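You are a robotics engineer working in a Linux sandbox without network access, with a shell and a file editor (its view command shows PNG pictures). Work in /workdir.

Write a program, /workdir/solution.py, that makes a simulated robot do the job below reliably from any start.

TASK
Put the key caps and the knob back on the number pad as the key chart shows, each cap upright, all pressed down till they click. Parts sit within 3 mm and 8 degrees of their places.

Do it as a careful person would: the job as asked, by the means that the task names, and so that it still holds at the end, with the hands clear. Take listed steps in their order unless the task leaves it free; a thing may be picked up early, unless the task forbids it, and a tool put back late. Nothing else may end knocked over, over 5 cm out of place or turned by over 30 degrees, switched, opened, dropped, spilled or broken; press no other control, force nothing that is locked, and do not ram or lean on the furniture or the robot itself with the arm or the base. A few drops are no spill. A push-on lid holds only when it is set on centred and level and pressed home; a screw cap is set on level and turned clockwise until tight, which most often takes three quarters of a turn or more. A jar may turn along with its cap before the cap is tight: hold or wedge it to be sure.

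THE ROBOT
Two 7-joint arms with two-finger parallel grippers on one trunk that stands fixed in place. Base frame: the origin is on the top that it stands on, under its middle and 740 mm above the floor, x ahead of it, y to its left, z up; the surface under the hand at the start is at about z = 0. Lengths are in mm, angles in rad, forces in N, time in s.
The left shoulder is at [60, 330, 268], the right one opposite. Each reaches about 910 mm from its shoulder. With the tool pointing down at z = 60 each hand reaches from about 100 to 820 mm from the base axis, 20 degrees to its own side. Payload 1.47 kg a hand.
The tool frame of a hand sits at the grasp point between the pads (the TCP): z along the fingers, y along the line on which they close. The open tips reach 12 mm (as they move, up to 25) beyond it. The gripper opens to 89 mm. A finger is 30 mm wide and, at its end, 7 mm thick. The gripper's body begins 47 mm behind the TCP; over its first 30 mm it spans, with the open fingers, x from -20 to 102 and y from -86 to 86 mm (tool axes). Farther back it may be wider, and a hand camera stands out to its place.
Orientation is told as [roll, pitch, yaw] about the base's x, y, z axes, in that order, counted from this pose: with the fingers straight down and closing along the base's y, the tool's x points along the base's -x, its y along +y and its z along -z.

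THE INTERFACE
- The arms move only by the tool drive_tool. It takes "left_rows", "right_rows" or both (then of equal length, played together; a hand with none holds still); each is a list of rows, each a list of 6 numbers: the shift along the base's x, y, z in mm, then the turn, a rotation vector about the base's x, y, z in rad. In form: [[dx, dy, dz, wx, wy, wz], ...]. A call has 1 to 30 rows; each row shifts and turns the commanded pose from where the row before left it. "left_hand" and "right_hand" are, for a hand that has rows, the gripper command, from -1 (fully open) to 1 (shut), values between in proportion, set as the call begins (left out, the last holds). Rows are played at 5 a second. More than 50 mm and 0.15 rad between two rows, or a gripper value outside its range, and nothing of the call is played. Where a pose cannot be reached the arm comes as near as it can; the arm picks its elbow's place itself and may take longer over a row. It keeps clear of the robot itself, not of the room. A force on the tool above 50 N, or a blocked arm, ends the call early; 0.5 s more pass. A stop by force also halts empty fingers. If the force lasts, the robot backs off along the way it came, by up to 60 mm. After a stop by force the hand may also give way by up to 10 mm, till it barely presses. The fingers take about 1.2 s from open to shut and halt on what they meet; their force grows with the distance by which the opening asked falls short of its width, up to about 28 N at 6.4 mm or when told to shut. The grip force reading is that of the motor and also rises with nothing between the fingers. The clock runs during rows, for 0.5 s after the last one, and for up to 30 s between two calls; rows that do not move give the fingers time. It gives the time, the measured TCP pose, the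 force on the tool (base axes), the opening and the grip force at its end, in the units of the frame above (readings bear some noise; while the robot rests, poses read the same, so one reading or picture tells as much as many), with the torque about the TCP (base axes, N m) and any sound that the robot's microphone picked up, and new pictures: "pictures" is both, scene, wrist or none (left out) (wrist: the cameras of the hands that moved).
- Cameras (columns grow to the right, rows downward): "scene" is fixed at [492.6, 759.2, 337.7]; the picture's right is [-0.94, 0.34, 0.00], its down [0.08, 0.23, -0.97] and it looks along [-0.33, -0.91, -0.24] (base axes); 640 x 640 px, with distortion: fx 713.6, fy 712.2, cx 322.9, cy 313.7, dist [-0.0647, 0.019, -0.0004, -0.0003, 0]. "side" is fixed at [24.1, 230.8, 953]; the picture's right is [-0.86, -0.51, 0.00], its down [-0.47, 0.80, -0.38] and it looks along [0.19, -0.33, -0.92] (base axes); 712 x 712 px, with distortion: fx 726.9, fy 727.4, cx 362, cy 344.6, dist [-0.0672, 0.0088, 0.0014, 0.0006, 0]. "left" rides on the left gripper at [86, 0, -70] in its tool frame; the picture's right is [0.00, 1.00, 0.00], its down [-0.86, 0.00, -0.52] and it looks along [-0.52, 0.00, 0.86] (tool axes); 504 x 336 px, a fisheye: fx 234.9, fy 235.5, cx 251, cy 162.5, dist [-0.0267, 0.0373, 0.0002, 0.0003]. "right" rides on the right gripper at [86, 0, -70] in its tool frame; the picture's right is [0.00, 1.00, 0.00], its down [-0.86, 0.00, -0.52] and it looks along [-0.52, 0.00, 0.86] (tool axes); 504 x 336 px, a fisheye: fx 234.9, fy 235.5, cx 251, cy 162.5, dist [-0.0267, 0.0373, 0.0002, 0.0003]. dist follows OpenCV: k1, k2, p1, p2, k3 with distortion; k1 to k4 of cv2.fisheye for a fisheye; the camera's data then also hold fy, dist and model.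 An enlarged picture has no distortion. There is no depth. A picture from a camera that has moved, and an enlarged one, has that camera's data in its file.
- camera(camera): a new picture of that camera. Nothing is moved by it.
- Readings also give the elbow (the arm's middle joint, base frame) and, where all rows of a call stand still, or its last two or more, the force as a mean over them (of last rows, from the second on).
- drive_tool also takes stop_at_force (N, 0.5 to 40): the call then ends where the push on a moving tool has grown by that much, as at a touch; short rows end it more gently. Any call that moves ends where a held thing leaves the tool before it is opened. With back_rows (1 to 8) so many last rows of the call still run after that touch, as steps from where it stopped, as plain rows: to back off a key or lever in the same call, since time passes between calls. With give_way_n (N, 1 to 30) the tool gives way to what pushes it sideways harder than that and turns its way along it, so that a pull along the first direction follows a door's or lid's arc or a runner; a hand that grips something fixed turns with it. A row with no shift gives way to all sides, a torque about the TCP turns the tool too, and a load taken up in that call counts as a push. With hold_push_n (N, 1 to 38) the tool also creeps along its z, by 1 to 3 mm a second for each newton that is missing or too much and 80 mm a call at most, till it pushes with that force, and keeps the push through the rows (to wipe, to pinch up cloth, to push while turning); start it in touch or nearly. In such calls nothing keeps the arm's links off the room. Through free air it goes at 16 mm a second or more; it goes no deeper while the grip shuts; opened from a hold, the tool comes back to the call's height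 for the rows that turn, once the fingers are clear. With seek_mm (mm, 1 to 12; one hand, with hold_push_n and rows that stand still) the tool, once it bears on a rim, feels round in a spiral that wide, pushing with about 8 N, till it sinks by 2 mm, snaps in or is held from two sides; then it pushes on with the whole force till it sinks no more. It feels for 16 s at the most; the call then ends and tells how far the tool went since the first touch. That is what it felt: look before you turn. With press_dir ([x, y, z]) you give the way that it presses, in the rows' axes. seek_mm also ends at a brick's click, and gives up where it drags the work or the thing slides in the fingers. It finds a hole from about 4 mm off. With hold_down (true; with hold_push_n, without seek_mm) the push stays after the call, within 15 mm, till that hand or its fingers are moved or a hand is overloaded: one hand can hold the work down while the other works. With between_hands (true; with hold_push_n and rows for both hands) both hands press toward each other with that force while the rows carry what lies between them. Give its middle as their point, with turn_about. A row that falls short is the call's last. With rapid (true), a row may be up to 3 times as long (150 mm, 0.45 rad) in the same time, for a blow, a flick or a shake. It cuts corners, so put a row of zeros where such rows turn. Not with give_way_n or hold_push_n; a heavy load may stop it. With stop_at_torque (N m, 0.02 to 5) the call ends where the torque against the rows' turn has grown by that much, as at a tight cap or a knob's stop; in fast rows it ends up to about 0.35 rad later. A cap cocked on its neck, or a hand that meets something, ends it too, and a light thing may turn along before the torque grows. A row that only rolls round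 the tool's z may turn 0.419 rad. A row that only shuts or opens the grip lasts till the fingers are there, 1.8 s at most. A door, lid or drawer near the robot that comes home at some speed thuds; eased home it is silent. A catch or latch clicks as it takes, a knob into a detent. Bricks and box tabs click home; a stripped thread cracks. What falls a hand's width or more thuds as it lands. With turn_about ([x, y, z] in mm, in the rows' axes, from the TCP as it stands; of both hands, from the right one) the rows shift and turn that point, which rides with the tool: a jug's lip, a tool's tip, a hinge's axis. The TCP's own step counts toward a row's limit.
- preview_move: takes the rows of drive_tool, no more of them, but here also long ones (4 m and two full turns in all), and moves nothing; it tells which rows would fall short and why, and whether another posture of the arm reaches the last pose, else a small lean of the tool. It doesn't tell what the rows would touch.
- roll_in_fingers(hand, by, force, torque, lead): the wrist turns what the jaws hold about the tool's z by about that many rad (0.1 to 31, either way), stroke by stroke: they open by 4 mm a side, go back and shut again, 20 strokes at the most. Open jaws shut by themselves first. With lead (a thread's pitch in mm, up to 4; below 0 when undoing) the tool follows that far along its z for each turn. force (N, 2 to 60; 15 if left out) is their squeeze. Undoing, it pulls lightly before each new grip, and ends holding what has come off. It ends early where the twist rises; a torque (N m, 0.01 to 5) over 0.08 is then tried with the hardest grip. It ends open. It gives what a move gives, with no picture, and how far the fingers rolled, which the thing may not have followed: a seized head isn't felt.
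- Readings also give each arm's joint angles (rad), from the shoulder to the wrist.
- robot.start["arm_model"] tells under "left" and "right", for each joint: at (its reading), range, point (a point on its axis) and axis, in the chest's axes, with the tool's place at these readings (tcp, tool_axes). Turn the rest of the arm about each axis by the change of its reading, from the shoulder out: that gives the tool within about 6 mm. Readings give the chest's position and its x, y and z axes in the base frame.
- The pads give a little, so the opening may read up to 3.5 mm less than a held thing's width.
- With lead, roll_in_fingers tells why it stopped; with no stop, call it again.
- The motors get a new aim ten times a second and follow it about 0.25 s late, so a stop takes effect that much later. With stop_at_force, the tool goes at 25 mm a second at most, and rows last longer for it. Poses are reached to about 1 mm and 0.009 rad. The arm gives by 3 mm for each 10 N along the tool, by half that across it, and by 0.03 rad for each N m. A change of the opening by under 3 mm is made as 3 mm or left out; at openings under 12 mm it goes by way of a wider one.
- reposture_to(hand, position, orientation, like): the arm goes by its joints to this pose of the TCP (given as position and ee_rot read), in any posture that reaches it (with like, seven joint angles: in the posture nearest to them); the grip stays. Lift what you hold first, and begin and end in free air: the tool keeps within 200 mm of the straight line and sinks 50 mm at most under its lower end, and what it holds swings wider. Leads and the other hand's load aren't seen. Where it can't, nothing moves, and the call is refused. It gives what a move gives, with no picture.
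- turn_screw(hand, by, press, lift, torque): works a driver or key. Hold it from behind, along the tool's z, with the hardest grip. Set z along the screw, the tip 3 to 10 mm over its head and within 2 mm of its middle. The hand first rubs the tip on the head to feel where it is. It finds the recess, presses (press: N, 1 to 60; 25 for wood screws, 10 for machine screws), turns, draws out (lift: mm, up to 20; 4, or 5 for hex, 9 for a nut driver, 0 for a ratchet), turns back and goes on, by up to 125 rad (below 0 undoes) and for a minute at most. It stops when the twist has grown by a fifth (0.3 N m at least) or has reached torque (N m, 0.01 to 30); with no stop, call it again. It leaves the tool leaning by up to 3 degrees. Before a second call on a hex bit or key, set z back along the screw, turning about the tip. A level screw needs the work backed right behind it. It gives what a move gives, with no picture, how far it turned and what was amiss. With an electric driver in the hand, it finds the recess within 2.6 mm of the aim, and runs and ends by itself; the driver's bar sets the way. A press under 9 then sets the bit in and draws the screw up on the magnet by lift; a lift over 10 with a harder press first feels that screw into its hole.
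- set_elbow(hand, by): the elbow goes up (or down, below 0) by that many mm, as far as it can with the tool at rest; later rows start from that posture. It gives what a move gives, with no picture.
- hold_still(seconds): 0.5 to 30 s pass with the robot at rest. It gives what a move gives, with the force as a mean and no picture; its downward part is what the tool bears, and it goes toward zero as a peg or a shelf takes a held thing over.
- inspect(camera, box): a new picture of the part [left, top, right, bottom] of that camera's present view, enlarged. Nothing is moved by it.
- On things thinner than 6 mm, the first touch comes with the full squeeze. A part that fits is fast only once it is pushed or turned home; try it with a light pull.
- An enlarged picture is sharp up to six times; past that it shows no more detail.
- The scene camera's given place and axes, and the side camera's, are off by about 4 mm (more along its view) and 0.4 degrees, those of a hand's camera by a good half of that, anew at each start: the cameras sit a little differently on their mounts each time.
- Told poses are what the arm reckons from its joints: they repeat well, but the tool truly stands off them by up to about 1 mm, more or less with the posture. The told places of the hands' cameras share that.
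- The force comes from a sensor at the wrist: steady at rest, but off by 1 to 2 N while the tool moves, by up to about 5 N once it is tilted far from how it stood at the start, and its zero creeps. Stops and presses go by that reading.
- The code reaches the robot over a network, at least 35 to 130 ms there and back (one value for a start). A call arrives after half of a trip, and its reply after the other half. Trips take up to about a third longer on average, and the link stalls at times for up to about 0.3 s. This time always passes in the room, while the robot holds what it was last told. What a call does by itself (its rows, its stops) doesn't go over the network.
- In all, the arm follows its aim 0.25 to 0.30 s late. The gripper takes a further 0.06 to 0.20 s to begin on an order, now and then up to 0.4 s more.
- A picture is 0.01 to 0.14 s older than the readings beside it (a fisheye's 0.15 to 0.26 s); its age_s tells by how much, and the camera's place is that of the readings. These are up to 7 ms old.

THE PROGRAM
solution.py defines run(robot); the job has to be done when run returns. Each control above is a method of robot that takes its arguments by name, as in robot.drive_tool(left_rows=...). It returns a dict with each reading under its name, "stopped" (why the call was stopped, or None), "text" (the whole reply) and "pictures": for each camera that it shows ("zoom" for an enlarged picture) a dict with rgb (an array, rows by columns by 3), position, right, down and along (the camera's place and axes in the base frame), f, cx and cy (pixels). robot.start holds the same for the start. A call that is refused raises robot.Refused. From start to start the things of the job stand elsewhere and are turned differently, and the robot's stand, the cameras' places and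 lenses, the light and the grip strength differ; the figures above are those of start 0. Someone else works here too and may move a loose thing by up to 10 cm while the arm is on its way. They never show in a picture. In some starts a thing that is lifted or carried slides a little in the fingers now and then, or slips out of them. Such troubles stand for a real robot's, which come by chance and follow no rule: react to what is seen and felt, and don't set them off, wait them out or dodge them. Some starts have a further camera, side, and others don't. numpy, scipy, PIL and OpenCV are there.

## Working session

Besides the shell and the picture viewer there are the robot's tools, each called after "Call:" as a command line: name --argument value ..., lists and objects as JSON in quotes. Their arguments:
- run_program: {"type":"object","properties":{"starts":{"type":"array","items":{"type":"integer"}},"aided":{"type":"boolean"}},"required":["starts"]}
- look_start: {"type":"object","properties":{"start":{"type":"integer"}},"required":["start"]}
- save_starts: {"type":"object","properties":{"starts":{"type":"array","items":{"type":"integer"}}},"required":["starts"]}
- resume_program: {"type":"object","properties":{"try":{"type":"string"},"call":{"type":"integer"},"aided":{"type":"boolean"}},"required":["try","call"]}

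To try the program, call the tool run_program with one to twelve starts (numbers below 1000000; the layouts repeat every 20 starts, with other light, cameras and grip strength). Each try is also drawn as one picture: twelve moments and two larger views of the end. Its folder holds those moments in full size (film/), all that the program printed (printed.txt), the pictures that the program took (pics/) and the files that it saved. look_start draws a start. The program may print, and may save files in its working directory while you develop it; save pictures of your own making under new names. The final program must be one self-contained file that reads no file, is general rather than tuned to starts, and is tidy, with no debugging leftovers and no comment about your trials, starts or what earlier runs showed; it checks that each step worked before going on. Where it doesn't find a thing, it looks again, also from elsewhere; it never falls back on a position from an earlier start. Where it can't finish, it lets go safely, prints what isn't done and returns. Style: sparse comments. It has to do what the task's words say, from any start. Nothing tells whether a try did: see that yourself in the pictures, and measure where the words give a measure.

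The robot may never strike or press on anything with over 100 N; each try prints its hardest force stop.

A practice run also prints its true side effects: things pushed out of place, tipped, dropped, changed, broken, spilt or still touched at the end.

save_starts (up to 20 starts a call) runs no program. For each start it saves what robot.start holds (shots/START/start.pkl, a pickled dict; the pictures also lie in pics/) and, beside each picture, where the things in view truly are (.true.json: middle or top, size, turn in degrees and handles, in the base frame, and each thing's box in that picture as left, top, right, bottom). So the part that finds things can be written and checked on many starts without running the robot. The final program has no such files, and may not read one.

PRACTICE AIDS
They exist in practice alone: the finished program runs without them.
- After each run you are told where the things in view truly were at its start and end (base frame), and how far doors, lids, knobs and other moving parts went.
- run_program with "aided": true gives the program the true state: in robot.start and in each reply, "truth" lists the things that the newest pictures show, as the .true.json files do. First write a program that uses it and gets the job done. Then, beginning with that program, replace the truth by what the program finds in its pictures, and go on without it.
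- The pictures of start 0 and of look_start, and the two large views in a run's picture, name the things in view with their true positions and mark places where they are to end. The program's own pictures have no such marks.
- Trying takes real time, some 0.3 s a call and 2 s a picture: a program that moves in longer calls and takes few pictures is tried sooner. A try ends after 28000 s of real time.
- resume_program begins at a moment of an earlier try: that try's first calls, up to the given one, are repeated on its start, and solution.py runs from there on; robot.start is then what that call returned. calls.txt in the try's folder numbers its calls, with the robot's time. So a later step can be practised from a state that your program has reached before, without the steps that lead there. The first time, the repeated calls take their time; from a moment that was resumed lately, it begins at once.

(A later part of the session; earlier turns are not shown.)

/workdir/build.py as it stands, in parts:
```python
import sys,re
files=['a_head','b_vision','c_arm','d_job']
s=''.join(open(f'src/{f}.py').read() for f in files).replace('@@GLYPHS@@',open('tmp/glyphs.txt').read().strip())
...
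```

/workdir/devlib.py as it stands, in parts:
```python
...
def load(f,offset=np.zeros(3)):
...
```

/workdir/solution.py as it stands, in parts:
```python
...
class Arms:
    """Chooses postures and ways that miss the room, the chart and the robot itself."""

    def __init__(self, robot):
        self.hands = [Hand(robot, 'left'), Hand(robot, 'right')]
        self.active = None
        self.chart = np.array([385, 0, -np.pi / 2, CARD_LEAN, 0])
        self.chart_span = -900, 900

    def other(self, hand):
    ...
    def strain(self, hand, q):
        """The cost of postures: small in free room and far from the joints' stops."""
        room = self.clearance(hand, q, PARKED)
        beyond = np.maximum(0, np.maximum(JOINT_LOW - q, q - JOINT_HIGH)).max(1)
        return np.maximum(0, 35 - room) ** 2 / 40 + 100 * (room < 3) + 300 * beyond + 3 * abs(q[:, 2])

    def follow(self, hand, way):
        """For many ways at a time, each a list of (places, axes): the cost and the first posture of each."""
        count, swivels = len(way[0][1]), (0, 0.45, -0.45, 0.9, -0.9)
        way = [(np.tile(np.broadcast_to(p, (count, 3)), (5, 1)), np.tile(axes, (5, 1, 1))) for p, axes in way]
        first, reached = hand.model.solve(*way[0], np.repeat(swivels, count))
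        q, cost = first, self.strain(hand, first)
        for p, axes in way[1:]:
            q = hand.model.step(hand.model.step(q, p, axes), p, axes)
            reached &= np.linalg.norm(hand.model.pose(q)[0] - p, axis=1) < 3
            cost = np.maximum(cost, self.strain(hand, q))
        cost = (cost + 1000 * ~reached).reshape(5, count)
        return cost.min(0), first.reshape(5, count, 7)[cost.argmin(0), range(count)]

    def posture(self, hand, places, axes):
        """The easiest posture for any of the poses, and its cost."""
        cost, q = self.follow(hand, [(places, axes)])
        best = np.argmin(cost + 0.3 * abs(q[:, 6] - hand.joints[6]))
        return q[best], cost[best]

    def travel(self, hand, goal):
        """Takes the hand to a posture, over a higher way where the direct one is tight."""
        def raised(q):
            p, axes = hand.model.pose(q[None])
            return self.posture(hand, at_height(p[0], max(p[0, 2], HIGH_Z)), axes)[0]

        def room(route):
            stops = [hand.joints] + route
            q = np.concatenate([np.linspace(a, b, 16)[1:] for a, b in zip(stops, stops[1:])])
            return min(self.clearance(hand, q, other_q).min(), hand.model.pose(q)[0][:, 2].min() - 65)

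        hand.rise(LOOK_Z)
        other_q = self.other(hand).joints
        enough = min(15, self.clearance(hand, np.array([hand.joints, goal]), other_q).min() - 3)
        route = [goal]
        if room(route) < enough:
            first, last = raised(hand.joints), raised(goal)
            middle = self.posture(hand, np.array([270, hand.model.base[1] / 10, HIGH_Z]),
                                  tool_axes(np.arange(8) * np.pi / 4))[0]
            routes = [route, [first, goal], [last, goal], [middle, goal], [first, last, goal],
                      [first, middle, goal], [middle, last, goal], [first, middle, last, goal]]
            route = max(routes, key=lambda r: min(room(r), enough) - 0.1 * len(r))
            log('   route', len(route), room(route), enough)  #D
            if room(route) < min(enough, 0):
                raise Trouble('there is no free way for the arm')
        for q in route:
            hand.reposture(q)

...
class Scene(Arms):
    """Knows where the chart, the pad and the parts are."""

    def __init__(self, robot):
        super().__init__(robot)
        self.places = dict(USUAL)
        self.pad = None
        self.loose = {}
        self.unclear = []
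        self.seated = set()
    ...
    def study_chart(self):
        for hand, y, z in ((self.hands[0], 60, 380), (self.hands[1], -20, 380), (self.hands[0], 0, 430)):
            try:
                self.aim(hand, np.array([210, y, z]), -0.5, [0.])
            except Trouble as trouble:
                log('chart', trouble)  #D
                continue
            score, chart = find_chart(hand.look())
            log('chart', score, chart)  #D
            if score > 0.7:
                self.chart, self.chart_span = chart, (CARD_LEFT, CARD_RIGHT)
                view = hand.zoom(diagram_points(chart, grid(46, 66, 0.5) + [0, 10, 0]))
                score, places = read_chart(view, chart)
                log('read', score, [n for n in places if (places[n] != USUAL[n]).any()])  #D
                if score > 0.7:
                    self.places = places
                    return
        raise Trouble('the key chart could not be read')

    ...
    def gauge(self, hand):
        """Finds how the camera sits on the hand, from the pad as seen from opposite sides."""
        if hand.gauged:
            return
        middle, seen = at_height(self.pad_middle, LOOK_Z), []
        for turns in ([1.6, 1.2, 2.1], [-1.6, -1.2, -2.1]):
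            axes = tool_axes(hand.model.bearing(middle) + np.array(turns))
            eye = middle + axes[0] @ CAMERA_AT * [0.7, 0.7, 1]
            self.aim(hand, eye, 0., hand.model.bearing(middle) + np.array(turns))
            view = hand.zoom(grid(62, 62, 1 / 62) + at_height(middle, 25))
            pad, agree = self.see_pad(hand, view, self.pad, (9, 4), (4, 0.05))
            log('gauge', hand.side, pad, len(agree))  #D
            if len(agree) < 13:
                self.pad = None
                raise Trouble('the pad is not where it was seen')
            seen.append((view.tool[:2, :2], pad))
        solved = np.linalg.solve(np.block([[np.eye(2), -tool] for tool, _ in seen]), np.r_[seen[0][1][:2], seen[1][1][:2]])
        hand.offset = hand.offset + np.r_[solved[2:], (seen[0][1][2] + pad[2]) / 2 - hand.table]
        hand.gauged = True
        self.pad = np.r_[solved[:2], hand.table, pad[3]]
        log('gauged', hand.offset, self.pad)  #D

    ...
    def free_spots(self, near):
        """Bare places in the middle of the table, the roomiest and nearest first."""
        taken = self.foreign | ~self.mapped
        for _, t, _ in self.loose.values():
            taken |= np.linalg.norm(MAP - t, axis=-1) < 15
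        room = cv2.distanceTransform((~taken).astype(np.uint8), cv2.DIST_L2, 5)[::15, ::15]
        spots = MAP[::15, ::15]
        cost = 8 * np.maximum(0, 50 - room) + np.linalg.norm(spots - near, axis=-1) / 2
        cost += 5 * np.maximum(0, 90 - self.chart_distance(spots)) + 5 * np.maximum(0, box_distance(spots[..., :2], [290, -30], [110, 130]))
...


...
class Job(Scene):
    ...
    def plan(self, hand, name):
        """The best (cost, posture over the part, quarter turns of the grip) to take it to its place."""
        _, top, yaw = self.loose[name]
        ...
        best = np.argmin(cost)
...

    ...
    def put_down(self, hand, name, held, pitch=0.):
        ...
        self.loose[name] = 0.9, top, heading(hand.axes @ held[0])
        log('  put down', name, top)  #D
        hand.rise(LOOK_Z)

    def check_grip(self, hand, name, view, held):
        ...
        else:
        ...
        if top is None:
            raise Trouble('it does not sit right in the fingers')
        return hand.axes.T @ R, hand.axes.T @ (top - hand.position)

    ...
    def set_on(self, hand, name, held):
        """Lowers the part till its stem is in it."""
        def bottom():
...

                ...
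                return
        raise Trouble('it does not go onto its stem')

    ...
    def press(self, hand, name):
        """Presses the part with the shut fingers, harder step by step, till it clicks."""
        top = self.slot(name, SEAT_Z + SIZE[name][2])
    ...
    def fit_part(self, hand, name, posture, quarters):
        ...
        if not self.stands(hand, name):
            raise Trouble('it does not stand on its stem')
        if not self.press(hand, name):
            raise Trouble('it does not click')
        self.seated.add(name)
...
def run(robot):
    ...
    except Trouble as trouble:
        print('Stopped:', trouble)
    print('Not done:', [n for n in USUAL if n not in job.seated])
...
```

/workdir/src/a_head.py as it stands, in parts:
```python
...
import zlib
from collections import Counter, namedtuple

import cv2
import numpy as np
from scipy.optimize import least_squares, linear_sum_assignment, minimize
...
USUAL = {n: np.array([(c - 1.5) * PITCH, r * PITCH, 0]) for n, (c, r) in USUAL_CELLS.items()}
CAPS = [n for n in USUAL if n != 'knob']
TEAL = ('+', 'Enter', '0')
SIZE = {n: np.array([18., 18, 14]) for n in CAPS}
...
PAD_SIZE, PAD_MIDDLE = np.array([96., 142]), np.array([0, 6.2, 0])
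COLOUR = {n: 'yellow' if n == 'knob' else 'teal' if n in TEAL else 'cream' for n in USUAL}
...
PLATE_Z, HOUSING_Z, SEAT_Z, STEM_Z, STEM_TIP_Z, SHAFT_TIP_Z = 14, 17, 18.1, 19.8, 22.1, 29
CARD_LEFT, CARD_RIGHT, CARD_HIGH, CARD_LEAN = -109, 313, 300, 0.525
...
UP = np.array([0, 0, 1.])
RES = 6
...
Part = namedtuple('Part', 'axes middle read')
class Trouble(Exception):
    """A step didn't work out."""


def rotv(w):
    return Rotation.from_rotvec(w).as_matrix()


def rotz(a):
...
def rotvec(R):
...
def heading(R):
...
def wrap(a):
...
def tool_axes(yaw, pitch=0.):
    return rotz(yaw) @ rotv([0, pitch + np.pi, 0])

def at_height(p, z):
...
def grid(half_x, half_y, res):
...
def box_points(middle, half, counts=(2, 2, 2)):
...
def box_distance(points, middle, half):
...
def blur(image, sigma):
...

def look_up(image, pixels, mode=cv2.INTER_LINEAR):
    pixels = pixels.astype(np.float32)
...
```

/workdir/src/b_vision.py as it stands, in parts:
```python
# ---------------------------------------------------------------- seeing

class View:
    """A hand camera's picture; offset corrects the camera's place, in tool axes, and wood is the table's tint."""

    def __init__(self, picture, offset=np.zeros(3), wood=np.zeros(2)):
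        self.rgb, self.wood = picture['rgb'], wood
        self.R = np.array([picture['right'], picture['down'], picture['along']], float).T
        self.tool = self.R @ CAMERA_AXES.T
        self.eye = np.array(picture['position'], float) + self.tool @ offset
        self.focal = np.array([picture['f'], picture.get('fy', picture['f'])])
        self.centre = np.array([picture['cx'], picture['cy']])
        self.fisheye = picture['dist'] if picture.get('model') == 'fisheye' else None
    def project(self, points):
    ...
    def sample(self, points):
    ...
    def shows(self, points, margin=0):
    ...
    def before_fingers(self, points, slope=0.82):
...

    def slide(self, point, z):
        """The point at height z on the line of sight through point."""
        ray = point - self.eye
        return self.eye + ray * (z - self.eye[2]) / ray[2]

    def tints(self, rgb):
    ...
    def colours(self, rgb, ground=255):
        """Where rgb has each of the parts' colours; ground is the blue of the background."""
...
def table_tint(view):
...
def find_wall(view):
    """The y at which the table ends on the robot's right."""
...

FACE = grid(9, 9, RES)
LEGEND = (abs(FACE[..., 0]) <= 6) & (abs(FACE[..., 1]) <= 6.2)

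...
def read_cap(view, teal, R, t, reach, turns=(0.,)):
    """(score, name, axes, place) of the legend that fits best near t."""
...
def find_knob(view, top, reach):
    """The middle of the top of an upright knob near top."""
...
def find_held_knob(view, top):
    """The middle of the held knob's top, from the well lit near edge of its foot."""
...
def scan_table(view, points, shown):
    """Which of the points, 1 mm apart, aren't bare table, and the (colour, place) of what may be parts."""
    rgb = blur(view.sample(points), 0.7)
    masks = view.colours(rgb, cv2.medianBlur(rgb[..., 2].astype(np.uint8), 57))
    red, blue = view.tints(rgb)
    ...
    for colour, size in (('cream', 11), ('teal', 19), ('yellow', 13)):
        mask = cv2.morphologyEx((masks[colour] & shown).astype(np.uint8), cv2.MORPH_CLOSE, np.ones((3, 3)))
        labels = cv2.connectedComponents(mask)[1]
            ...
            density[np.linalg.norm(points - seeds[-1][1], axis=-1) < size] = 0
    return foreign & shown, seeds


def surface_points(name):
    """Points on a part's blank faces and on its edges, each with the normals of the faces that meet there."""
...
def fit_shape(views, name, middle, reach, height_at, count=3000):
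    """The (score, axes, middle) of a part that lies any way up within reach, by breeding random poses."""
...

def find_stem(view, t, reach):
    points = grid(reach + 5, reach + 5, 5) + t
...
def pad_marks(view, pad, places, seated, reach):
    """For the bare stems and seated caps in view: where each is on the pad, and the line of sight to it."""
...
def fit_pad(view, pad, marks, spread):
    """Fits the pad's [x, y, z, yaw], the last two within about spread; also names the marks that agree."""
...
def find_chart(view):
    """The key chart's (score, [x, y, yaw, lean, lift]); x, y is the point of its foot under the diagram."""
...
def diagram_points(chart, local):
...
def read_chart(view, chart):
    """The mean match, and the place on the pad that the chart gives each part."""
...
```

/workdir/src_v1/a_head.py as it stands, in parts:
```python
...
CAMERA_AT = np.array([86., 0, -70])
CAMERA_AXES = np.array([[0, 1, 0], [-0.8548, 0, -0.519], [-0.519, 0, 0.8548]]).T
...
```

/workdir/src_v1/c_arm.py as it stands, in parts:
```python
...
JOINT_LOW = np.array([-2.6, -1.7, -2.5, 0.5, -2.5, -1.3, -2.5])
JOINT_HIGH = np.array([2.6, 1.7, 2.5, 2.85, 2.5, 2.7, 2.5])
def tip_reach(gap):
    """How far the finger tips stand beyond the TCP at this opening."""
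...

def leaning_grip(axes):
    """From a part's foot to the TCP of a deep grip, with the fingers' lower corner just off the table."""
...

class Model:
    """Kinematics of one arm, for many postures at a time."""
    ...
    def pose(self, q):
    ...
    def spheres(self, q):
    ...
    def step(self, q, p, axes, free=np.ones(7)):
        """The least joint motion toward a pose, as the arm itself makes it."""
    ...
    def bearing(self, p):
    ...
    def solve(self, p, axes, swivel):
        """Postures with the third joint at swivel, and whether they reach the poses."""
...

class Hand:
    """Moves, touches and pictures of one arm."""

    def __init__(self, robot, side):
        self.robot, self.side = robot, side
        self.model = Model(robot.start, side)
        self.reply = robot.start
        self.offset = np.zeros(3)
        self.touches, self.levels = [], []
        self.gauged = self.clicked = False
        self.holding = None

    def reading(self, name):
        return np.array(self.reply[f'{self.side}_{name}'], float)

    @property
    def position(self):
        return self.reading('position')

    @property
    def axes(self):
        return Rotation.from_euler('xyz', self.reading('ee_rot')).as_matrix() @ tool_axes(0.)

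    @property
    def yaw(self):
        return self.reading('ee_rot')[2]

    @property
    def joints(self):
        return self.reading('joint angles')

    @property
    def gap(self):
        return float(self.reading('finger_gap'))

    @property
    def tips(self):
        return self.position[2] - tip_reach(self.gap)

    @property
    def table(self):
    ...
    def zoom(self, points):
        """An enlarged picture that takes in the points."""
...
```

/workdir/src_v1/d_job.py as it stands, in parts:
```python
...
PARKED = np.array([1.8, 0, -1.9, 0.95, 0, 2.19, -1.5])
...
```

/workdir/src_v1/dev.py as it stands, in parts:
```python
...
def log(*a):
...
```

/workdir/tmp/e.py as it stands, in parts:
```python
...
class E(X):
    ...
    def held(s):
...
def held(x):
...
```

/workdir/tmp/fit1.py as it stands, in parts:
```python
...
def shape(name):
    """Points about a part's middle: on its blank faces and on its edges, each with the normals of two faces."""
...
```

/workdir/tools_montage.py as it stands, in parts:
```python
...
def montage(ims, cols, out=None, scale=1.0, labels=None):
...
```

View /workdir/start0/pics/000_scene.png

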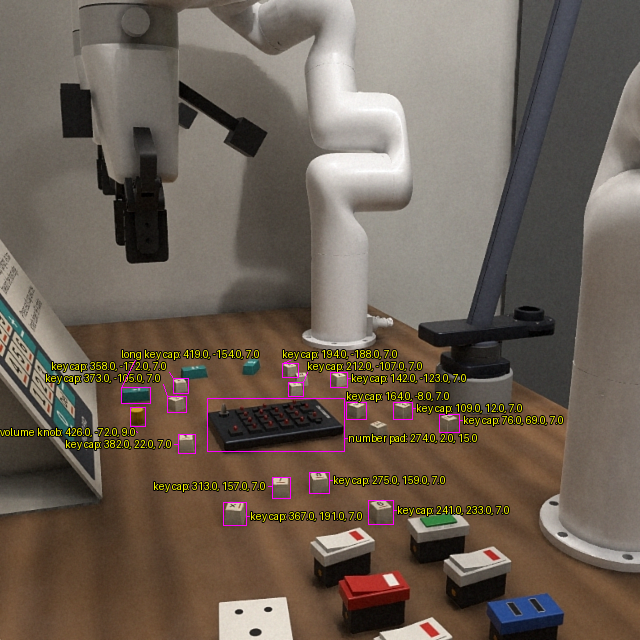

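```bash
cd /workdir && python3 - <<'E'
import glob,json,cv2,numpy as np
from tools_montage import montage
ims=[];labs=[]
for f in sorted(glob.glob('runs/00[3-9]_start0/pics/*zoom.json')):
    d=json.load(open(f))
    if d['position'][1]>700:
        ims.append(cv2.resize(cv2.imread(f[:-5]+'.png'),(400,400))); labs.append(f[5:8]+f[-14:-10])
print(len(ims))
montage(ims[:20],5,'tmp/m.png',0.7,labs[:20])
E
```

```text
30
```

View /workdir/tmp/m.png

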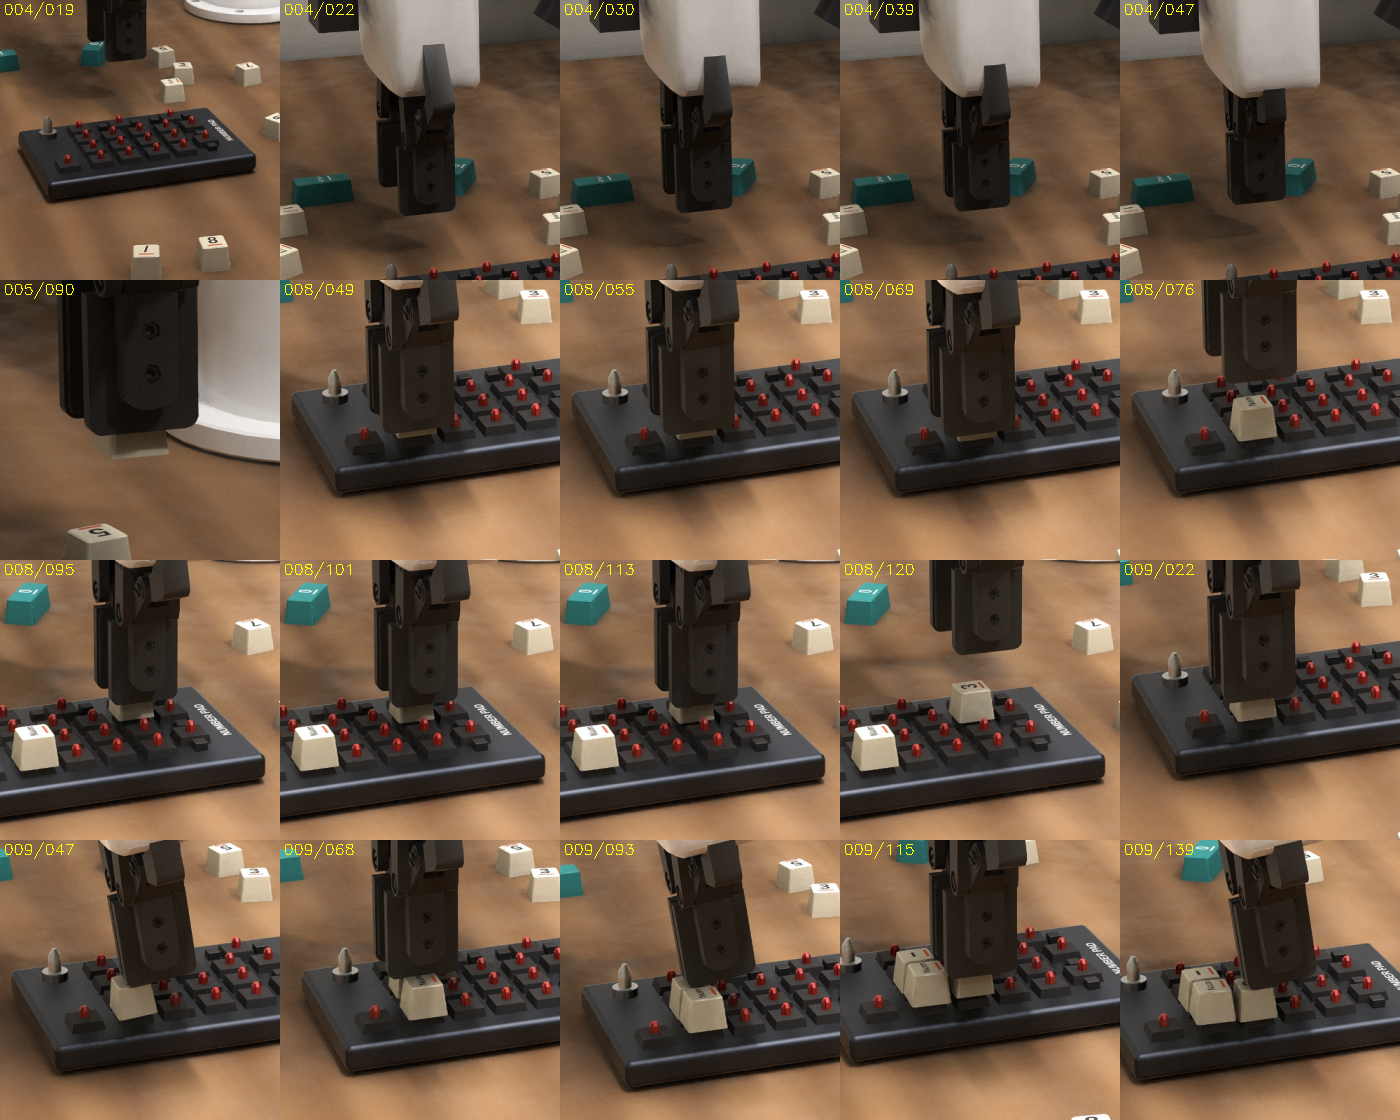

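```bash
cd /workdir && python3 - <<'E'
import re
s=open('src/c_arm.py').read()
# geometry helpers
a=s.index('def leaning_grip'); b=s.index('class Model')
s=s[:a]+'''def gripper_points(span, gap):
    """Points on the gripper at this opening, and on the fingers' way as they close to span; in tool axes."""
    tip, outside = tip_reach(span), gap / 2 + 7
    finger = np.r_[box_points([0, outside / 2 + span / 4, tip - 15], [15, outside / 2 - span / 4, 15], (11, 5, 6)),
                   box_points([0, outside + 5, tip - 23], [8, 0, 17], (5, 1, 6)),
                   box_points([0, outside + 12, tip - 42], [15, 12, 0], (6, 5, 1))]
    return np.r_[finger, finger * [1, -1, 1], box_points([41, 0, -47], [61, 55, 0], (18, 16, 1))]


'''+s[b:]
a=s.index('class Hand')
s=s[:a]+'''class Hand:
    """Moves, touches and pictures of one arm."""

    def __init__(self, robot, side):
        self.robot, self.side = robot, side
        self.model = Model(robot.start, side)
        self.reply = robot.start
        self.wood = table_tint(View(robot.start['pictures'][side]))
        self.offset = np.zeros(3)
        self.touches, self.levels, self.refused = [], [], []
        self.gauged = self.clicked = False
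        self.held = None

    def reading(self, name):
        return np.array(self.reply[f'{self.side}_{name}'], float)

    @property
    def position(self):
        return self.reading('position')

    @property
    def axes(self):
        return Rotation.from_euler('xyz', self.reading('ee_rot')).as_matrix() @ tool_axes(0.)

    @property
    def yaw(self):
        return self.reading('ee_rot')[2]

    @property
    def joints(self):
        return self.reading('joint angles')

    @property
    def gap(self):
        return float(self.reading('finger_gap'))

    @property
    def tips(self):
        return self.position[2] - tip_reach(self.gap)

    @property
    def table(self):
        """The height of the table as this arm reckons it."""
        return float(np.median(self.touches)) if self.touches else 0.

    @property
    def pad_level(self):
        """The same, under the pad."""
        return float(np.median(self.levels[-5:])) if self.levels else self.table

    @property
    def load(self):
        """The held part in the base frame; held has it in tool axes."""
        return self.held._replace(axes=self.axes @ self.held.axes, middle=self.position + self.axes @ self.held.middle)

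    @load.setter
    def load(self, part):
        self.held = part._replace(axes=self.axes.T @ part.axes, middle=(part.middle - self.position) @ self.axes)

    def call(self, control, **arguments):
        """Runs a move; tells why it was stopped."""
        try:
            self.reply = control(**arguments)
        except self.robot.Refused as refusal:
            raise Trouble(str(refusal)) from None
        self.clicked |= any(line.startswith('heard') and ('snap' in line or 'click' in line)
                            for line in self.reply['text'].splitlines())
        if (self.reply['stopped'] and 'as was asked' not in self.reply['stopped']) or 'heard' in self.reply['text']:  #D
            log('   ', [l[:120] for l in self.reply['text'].splitlines() if l.startswith(('heard', 'stopped'))], self.position)  #D
        if self.held and ('left the tool' in (self.reply['stopped'] or '') or self.gap < self.held.empty):
            self.held = None
            raise Trouble('it slipped out of the fingers')
        return self.reply['stopped']

    def drive(self, rows, gap=None, **options):
        if gap is not None:
            options[f'{self.side}_hand'] = float(np.clip(1 - 2 * gap / 88.7, -1, 1))
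        for i in range(0, len(rows), 30):
            options[f'{self.side}_rows'] = np.array(rows[i:i + 30], float).tolist()
            if self.call(self.robot.drive_tool, **options):
                break
        return self.reply['stopped']

    def move(self, p, turn=None, gap=None, pace=30, level=True, **options):
        """A straight move; with turn, the tool also yaws by that much and is set level."""
        shift = np.asarray(p, float) - self.position
        count = int(max(1, np.ceil(np.linalg.norm(shift) / pace), np.ceil(abs(turn or 0) / 0.13)))
        rows = np.tile(np.r_[shift, 0, 0, turn or 0] / count, (count, 1))
        if turn is not None and level:
            rows[0, 3:5] = np.clip(rotvec(tool_axes(self.yaw) @ self.axes.T)[:2], -0.04, 0.04)
        if self.drive(np.r_[rows, np.zeros((1, 6))], gap, **options):
            raise Trouble(self.reply['stopped'])

    def rise(self, z, gap=None, pace=30):
        if self.position[2] < z - 1:
            self.move(at_height(self.position, z), gap=gap, pace=pace)
        elif gap is not None:
            self.grip(gap)

    def grip(self, gap):
        self.drive(np.zeros((2 + int(abs(gap - self.gap) / 12), 6)), gap)

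    def take(self, part, gap):
        self.grip(gap)
        if self.gap < gap + 1.4:
            raise Trouble('the grip missed')
        self.load = Held(*part, gap + 1)

    def release(self, by=7):
        self.held = None
        self.grip(self.gap + by)

    def feel_down(self, slow, fast=0.):
        """Sinks by at most fast + slow, till the tool touches something."""
        steps = []
        for way, pace in ((fast, 4), (slow, 0.7)):
            count = int(np.ceil(way / pace))
            steps += [[0, 0, -way / count, 0, 0, 0] for _ in range(count)]
        return self.drive(steps + [[0] * 6], stop_at_force=3)

    def reposture(self, q):
        p, axes = (a[0] for a in self.model.pose(q[None]))
        angles = Rotation.from_matrix(axes @ tool_axes(0.).T).as_euler('xyz')
        stopped = self.call(self.robot.reposture_to, hand=self.side, position=p.tolist(),
                            orientation=angles.tolist(), like=q.tolist())
        if abs(self.joints - q).max() > 0.25 and q is not PARKED:  #D
            log('   reposture off', q, self.joints)  #D
        if stopped or np.linalg.norm(self.position - p) > 10:
            raise Trouble(stopped or 'the arm fell short')

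    def look(self):
        return View(self.robot.camera(camera=self.side)['pictures'][self.side], self.offset, self.wood)

    def zoom(self, points):
        """An enlarged picture that takes in the points."""
        right, down, along = (self.axes @ CAMERA_AXES).T
        lens = View(dict(self.robot.start['pictures'][self.side], right=right, down=down, along=along,
                         position=self.position + self.axes @ CAMERA_AT), self.offset)
        u = lens.project(np.reshape(points, (-1, 3)))
        size = np.array(lens.rgb.shape[1::-1])
        half = int(np.clip(np.ptp(u, axis=0).max() / 2 + 1, 42, size.min() // 2))
        middle = np.clip(np.round((u.min(0) + u.max(0)) / 2), half, size - half)
        box = [int(b) for b in np.r_[middle - half, middle + half]]
        return View(self.robot.inspect(camera=self.side, box=box)['pictures']['zoom'], self.offset, self.wood)


'''
open('src/c_arm.py','w').write(s)
E
grep -h -i -E "refus|reposture|TROUBLE" runs/014_start4/printed.txt runs/014_start5/printed.txt runs/015*/printed.txt runs/016*/printed.txt | cut -c1-260 | sort | uniq -c | sort -rn | head -30
```

```text
      6 TROUBLE 4 it found no way there; nothing moved
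      2 TROUBLE knob it is not where it was seen
      2 TROUBLE + the grip missed
      1 TROUBLE x stopped in row 4 (right hand): the held thing left the tool; the commanded pose is now the measured one
      1 TROUBLE knob stopped in row 9 (right hand): the held thing left the tool; the commanded pose is now the measured one
      1 TROUBLE held x stopped in row 4 (right hand): the held thing left the tool; the commanded pose is now the measured one [292.8 233.4  79.9] 12.7
      1 TROUBLE held knob stopped in row 9 (right hand): the held thing left the tool; the commanded pose is now the measured one [346.7  -4.9  79.5] 10.0
      1 TROUBLE 6 stopped in row 14 (left hand): the held thing left the tool; the commanded pose is now the measured one
      1 TROUBLE 5 stopped in row 4 (left hand): the held thing left the tool; the commanded pose is now the measured one
      1 TROUBLE 4 7 the grip missed
      1 TROUBLE 18 5 stopped in row 5 (left hand): the held thing left the tool; the commanded pose is now the measured one
      1 TROUBLE 12 x it is not where it was seen
      1 TROUBLE 12 9 stopped
      1 TROUBLE 1 it is not where it was seen
      1 TROUBLE 0 x the grip missed
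      1 TROUBLE + the fingers did not get down beside it
      1    reposture off [-0.26 -0.46  0.    2.15  0.21  1.64 -2.32] [ 0.85 -0.13 -0.96  1.36  0.07  2.04 -1.7 ]
      1    reposture off [-0.1  -0.    0.    0.95  0.    2.19 -1.5 ] [ 1.37 -0.01 -1.45  0.95 -0.01  2.19 -1.49]
      1    reposture off [ 1.24  0.01  0.    2.37 -0.    0.76 -1.21] [ 0.98  0.01  0.27  2.37 -0.    0.76 -1.21]
      1    reposture off [ 1.06  0.05  0.    2.35 -0.    0.74 -1.07] [ 0.8   0.06  0.26  2.35 -0.03  0.74 -1.05]
      1    reposture off [ 0.93  0.02  0.    2.39 -0.    0.73 -2.3 ] [ 0.65  0.02  0.28  2.39 -0.01  0.74 -2.29]
      1    reposture off [ 0.93  0.02  0.    2.39 -0.    0.73 -0.8 ] [ 0.65  0.02  0.27  2.39 -0.    0.73 -0.8 ]
      1    reposture off [ 0.93  0.02  0.    2.39 -0.    0.73  2.3 ] [ 0.67  0.02  0.26  2.39 -0.    0.73  2.3 ]
      1    reposture off [ 0.93  0.02  0.    2.39 -0.    0.73  0.8 ] [ 0.66  0.02  0.27  2.39 -0.01  0.74  0.81]
      1    reposture off [ 0.92 -0.05  0.    2.28 -0.    0.92  2.3 ] [ 0.64 -0.05  0.28  2.27  0.02  0.92  2.29]
      1    reposture off [ 0.92  0.04  0.    2.37 -0.    0.74 -2.3 ] [ 0.59  0.04  0.33  2.37 -0.02  0.74 -2.28]
      1    reposture off [ 0.92  0.04  0.    2.37 -0.    0.74 -0.8 ] [ 0.62  0.04  0.3   2.37 -0.02  0.74 -0.79]
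      1    reposture off [ 0.92  0.04  0.    2.37 -0.    0.74  2.3 ] [ 0.67  0.04  0.26  2.37 -0.01  0.74  2.31]
      1    reposture off [ 0.92  0.04  0.    2.37 -0.    0.74  0.8 ] [ 0.64  0.04  0.28  2.37 -0.02  0.74  0.81]
      1    reposture off [ 0.89  0.    0.    2.21 -0.    0.93 -2.3 ] [ 0.51  0.    0.38  2.21  0.    0.93 -2.31]
```

```bash
cd /workdir && python3 - <<'E'
s=open('src/c_arm.py').read()
s=s.replace("""        self.held = None

    def reading""","""        self.held, self.asked = None, 89

    def reading""")
s=s.replace("self.gap < self.held.empty","self.gap < self.asked + 1")
s=s.replace("""        if gap is not None:
            options[f'{self.side}_hand']""","""        if gap is not None:
            self.asked = gap
            options[f'{self.side}_hand']""")
s=s.replace("""    def take(self, part, gap):
        self.grip(gap)
        if self.gap < gap + 1.4:
            raise Trouble('the grip missed')
        self.load = Held(*part, gap + 1)
""","""    def take(self, part, gap, widest):
        self.grip(gap)
        if not gap + 1.4 < self.gap < widest:
            raise Trouble('the grip missed')
        self.load = part
""")
open('src/c_arm.py','w').write(s)

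s=open('src/a_head.py').read()
s=s.replace("from collections import Counter, namedtuple\n","from collections import Counter, namedtuple\nfrom contextlib import suppress\nfrom itertools import product\n")
open('src/a_head.py','w').write(s)

s=open('src/b_vision.py').read()
s=s.replace('''    def slide(self, point, z):
        """The point at height z on the line of sight through point."""
        ray = point - self.eye
        return self.eye + ray * (z - self.eye[2]) / ray[2]
''','''    def slide(self, points, z):
        """The points at height z on the lines of sight through points."""
        ray = points - self.eye
        return self.eye + ray * (z - self.eye[2]) / ray[..., 2:]
''')
s=s.replace('''    rgb = blur(view.sample(points), 0.7)
    masks = view.colours(rgb, cv2''','''    rgb = view.sample(points)
    rgb[~shown] = np.median(rgb[shown], axis=0)
    rgb = blur(rgb, 0.7)
    masks = view.colours(rgb, cv2''')
s=s.replace("(masks[colour] & shown).astype(np.uint8)","masks[colour].astype(np.uint8)").replace("    return foreign & shown, seeds\n","    return foreign, seeds\n")
s=s.replace('''def find_stem(view''','''def find_outline(foreign):
    """The middle and the yaw, up to a half turn, of the patch on the map that is most like the pad."""
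    image, points, best = blur(foreign, 1)[::2, ::2], grid(104, 104, 0.5), (-1,)
    for yaw in np.arange(0, np.pi, 0.04):
        d = box_distance((points @ rotz(yaw))[..., :2], 0, PAD_SIZE / 2)
        inside, ring = d < 0, (d > 0) & (d < 12)
        scores = cv2.filter2D(image, -1, inside / inside.sum() - 0.5 * ring / ring.sum())
        if scores.max() > best[0]:
            best = scores.max(), MAP[::2, ::2].reshape(-1, 3)[np.argmax(scores)], yaw
    log('outline', *best)  #D
    return best[1:] if best[0] > 0.6 else None


def find_stem(view''')
open('src/b_vision.py','w').write(s)

s=open('src/a_head.py').read()
s+='''
'''
open('src/a_head.py','w').write(s.rstrip('\n')+'\n\n\n')
s=open('src/b_vision.py').read()
s=s.replace('''# ---------------------------------------------------------------- seeing

''','''# ---------------------------------------------------------------- seeing

MAP = grid(400, 550, 1) + [300, 0, 14]


def cells(points):
    """The rows and the columns of points on the map."""
    return tuple(np.clip(np.round(d), 0, n - 1).astype(int) for d, n in zip(
        (MAP[0, 0, 1] - points[..., 1], points[..., 0] - MAP[0, 0, 0]), MAP.shape))


''')
open('src/b_vision.py','w').write(s.rstrip('\n')+'\n\n\n')
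E
cat > src/d_job.py <<'E'
# ---------------------------------------------------------------- keeping clear

LOOK_Z, CARRY_Z, HIGH_Z = 110, 80, 330
TRUNK_POLE = np.linspace([0, 0, 110], [-110, 0, 790], 25)
PARKED = np.array([1.8, 0, -1.9, 0.95, 0, 2.19, -1.5])
YAWS = np.arange(16) * np.pi / 8


class Arms:
    """Chooses postures and ways that miss the room, the chart and the robot itself."""

    def __init__(self, robot):
        self.hands = [Hand(robot, 'left'), Hand(robot, 'right')]
        self.active = None
        wall = find_wall(View(robot.start['pictures']['right'], wood=self.hands[1].wood))
        self.room = np.array([[-350, wall], [700, 700]])
        self.chart = np.array([385, 0, -np.pi / 2, CARD_LEAN, 0])
        self.chart_span = -900, 900

    def other(self, hand):
        return self.hands[1 - self.hands.index(hand)]

    @property
    def ready(self):
        """Both hands, the one at work first."""
        return [self.active, self.other(self.active)]

    def chart_distance(self, points):
        along, behind, z = np.moveaxis((points - at_height(self.chart, 0)) @ rotz(self.chart[2]), -1, 0)
        c, s = np.cos(CARD_LEAN), np.sin(CARD_LEAN)
        return np.max([z * s - behind * c, z - CARD_HIGH * c, self.chart_span[0] - along,
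                       along - self.chart_span[1]], axis=0)

    def clearance(self, hand, q, other_q):
        model, other = hand.model, self.other(hand).model
        balls = model.spheres(q)
        moving, far, near = model.link > 1, model.link > 4, model.link < 3
        p, link = balls[:, moving], model.link[moving]
        rest = np.r_[other.spheres(other_q[None])[0], TRUNK_POLE]
        sizes = np.r_[other.radius, np.full(len(TRUNK_POLE), 25)]
        walls = np.minimum(p[..., :2] - self.room[0], self.room[1] - p[..., :2]).min(-1) - 20 * (link > 5)
        foot = np.maximum(np.linalg.norm(p[..., :2], axis=-1) - 50, p[..., 2] - 90)
        room = np.min([walls, self.chart_distance(p), foot, box_distance(p, [-10, 0, 95], [77, 28, 13]),
                       np.where(link < 7, p[..., 2] - 15, np.inf),
                       (np.linalg.norm(p[:, :, None] - rest, axis=-1) - sizes).min(-1)], axis=0)
        own = np.linalg.norm(balls[:, far, None] - balls[:, None, near], axis=-1) - model.radius[near]
        return np.minimum((room - model.radius[moving]).min(1), (own.min(-1) - model.radius[far]).min(1))

    def strain(self, hand, q):
        """The cost of postures: small in free room and far from the joints' stops."""
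        room = self.clearance(hand, q, PARKED)
        beyond = np.maximum(0, np.maximum(JOINT_LOW - q, q - JOINT_HIGH)).max(1)
        refused = sum(abs(q - r).max(1) < 0.25 for r in hand.refused)
        return np.maximum(0, 35 - room) ** 2 / 40 + 100 * (room < 3) + 300 * beyond + 3 * abs(q[:, 2]) + 40 * refused

    def follow(self, hand, way):
        """For many ways at a time, each a list of (places, axes): the cost and the first posture of each."""
        count, swivels = len(way[0][1]), (0, 0.45, -0.45, 0.9, -0.9)
        way = [(np.tile(np.broadcast_to(p, (count, 3)), (5, 1)), np.tile(axes, (5, 1, 1))) for p, axes in way]
        first, reached = hand.model.solve(*way[0], np.repeat(swivels, count))
        q, cost = first, self.strain(hand, first)
        for p, axes in way[1:]:
            q = hand.model.step(hand.model.step(q, p, axes), p, axes)
            reached &= np.linalg.norm(hand.model.pose(q)[0] - p, axis=1) < 3
            cost = np.maximum(cost, self.strain(hand, q))
        cost = (cost + 1000 * ~reached).reshape(5, count)
        return cost.min(0), first.reshape(5, count, 7)[cost.argmin(0), range(count)]

    def posture(self, hand, places, axes, dislike=0):
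        """The easiest posture for any of the poses, and its cost."""
        cost, q = self.follow(hand, [(places, axes)])
        cost += dislike + 0.3 * abs(q[:, 6] - hand.joints[6])
        return q[np.argmin(cost)], cost.min()

    def routes(self, hand, goal):
        """Lists of postures that lead to goal in free room, the shortest first."""
        def raised(q):
            p, axes = hand.model.pose(q[None])
            return self.posture(hand, at_height(p[0], max(p[0, 2], HIGH_Z)), axes)[0]

        def room(route):
            stops = [hand.joints] + route
            q = np.concatenate([np.linspace(a, b, 16)[1:] for a, b in zip(stops, stops[1:])])
            return min(enough, self.clearance(hand, q, other_q).min(), hand.model.pose(q)[0][:, 2].min() - 65)

        other_q = self.other(hand).joints
        enough = min(15, self.clearance(hand, np.array([hand.joints, goal]), other_q).min() - 3)
        if room([goal]) == enough:
            yield [goal]
        first, last = raised(hand.joints), raised(goal)
        middle = self.posture(hand, np.array([270, hand.model.base[1] / 10, HIGH_Z]), tool_axes(YAWS))[0]
        ways = [[last], [middle], [first], [first, last], [middle, last], [first, middle], [first, middle, last], []]
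        for free, way in sorted(((room(way + [goal]), way) for way in ways), key=lambda w: -w[0]):
            log('   route', len(way) + 1, free, enough)  #D
            if free >= min(enough, 0):
                yield way + [goal]

    def travel(self, hand, goal):
        """Takes the hand to a posture."""
        hand.rise(LOOK_Z)
        for attempt in range(3):
            route = next(islice(self.routes(hand, goal), attempt, None), None)
            if route and all(map(hand.reposture, route)):
                return
        hand.refused.append(goal)
        raise Trouble('there is no free way for the arm')

    def use(self, hand):
        """Parks the other arm."""
        if self.active is not hand:
            self.travel(self.other(hand), PARKED)
            self.active = hand

    def aim(self, hands, eyes, targets, pitch=0., yaws=YAWS):
        """Brings a hand's camera to the first of the eyes that it gets to with the targets in view."""
        axes = tool_axes(yaws, pitch)
        for eye, hand in product(eyes, hands):
            x, y, z = np.moveaxis((np.reshape(targets, (-1, 3)) - eye) @ axes, -1, 0)
            hidden = ((x > 0.1 * z) | (-x > 0.82 * z) | (abs(y) > 1.3 * z)).mean(1)
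            q, cost = self.posture(hand, eye - axes @ CAMERA_AT, axes, 150 * hidden)
            if cost < 40:
                with suppress(Trouble):
                    self.use(hand)
                    self.travel(hand, q)
                    if hand.gap < 80:
                        hand.grip(89)
                    return hand
        log('   no view from', eyes[0])  #D
        return None

    def aim_down(self, hands, middle, z, targets):
        eyes = [at_height(middle + pull * ([270, 0, 0] - middle), z) for pull in (0, 0.25, 0.5)]
        return self.aim(hands, eyes, targets, 0.28)


# ---------------------------------------------------------------- finding things

TABLE_MIDDLE, TABLE_HALF = np.array([310, 0, 14]), (300, 400)
STANDPOINTS = [(0, 400), (40, 440), (-70, 370)]
UNKNOWN_Z = 32


class Scene(Arms):
    """Knows where the chart, the pad and the parts are."""

    def __init__(self, robot):
        super().__init__(robot)
        self.places = dict(USUAL)
        self.pad = None
        self.loose, self.seated, self.unclear = {}, set(), []
        self.last_place = dict.fromkeys(USUAL, TABLE_MIDDLE)
        self.foreign, self.mapped, self.fixed = np.zeros((3, *MAP.shape[:2]), bool)

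    def slot(self, name, z=0.):
        return self.pad[:3] + rotz(self.pad[3]) @ self.places[name] + z * UP

    def home(self, name):
        return Part(rotz(self.pad[3]), self.slot(name, SEAT_Z + SIZE[name][2] / 2), True)

    @property
    def pad_middle(self):
        return TABLE_MIDDLE if self.pad is None else self.pad[:3] + rotz(self.pad[3]) @ PAD_MIDDLE

    def on_pad(self, t):
        return self.pad is not None and box_distance(((t - self.pad_middle) @ rotz(self.pad[3]))[:2], 0, PAD_SIZE / 2) < 0

    def lose(self, name):
        self.last_place[name] = self.loose.pop(name).middle

    def study_chart(self):
        for hand, y, z in ((self.hands[0], 60, 380), (self.hands[1], -20, 380), (self.hands[0], 0, 430)):
            if not self.aim([hand], [np.array([210, y, z])], [500, y, 130], -0.5, np.zeros(1)):
                continue
            score, chart = find_chart(hand.look())
            log('chart', score, chart, 'wall', self.room[0, 1])  #D
            if score > 0.7:
                self.chart, self.chart_span = chart, (CARD_LEFT, CARD_RIGHT)
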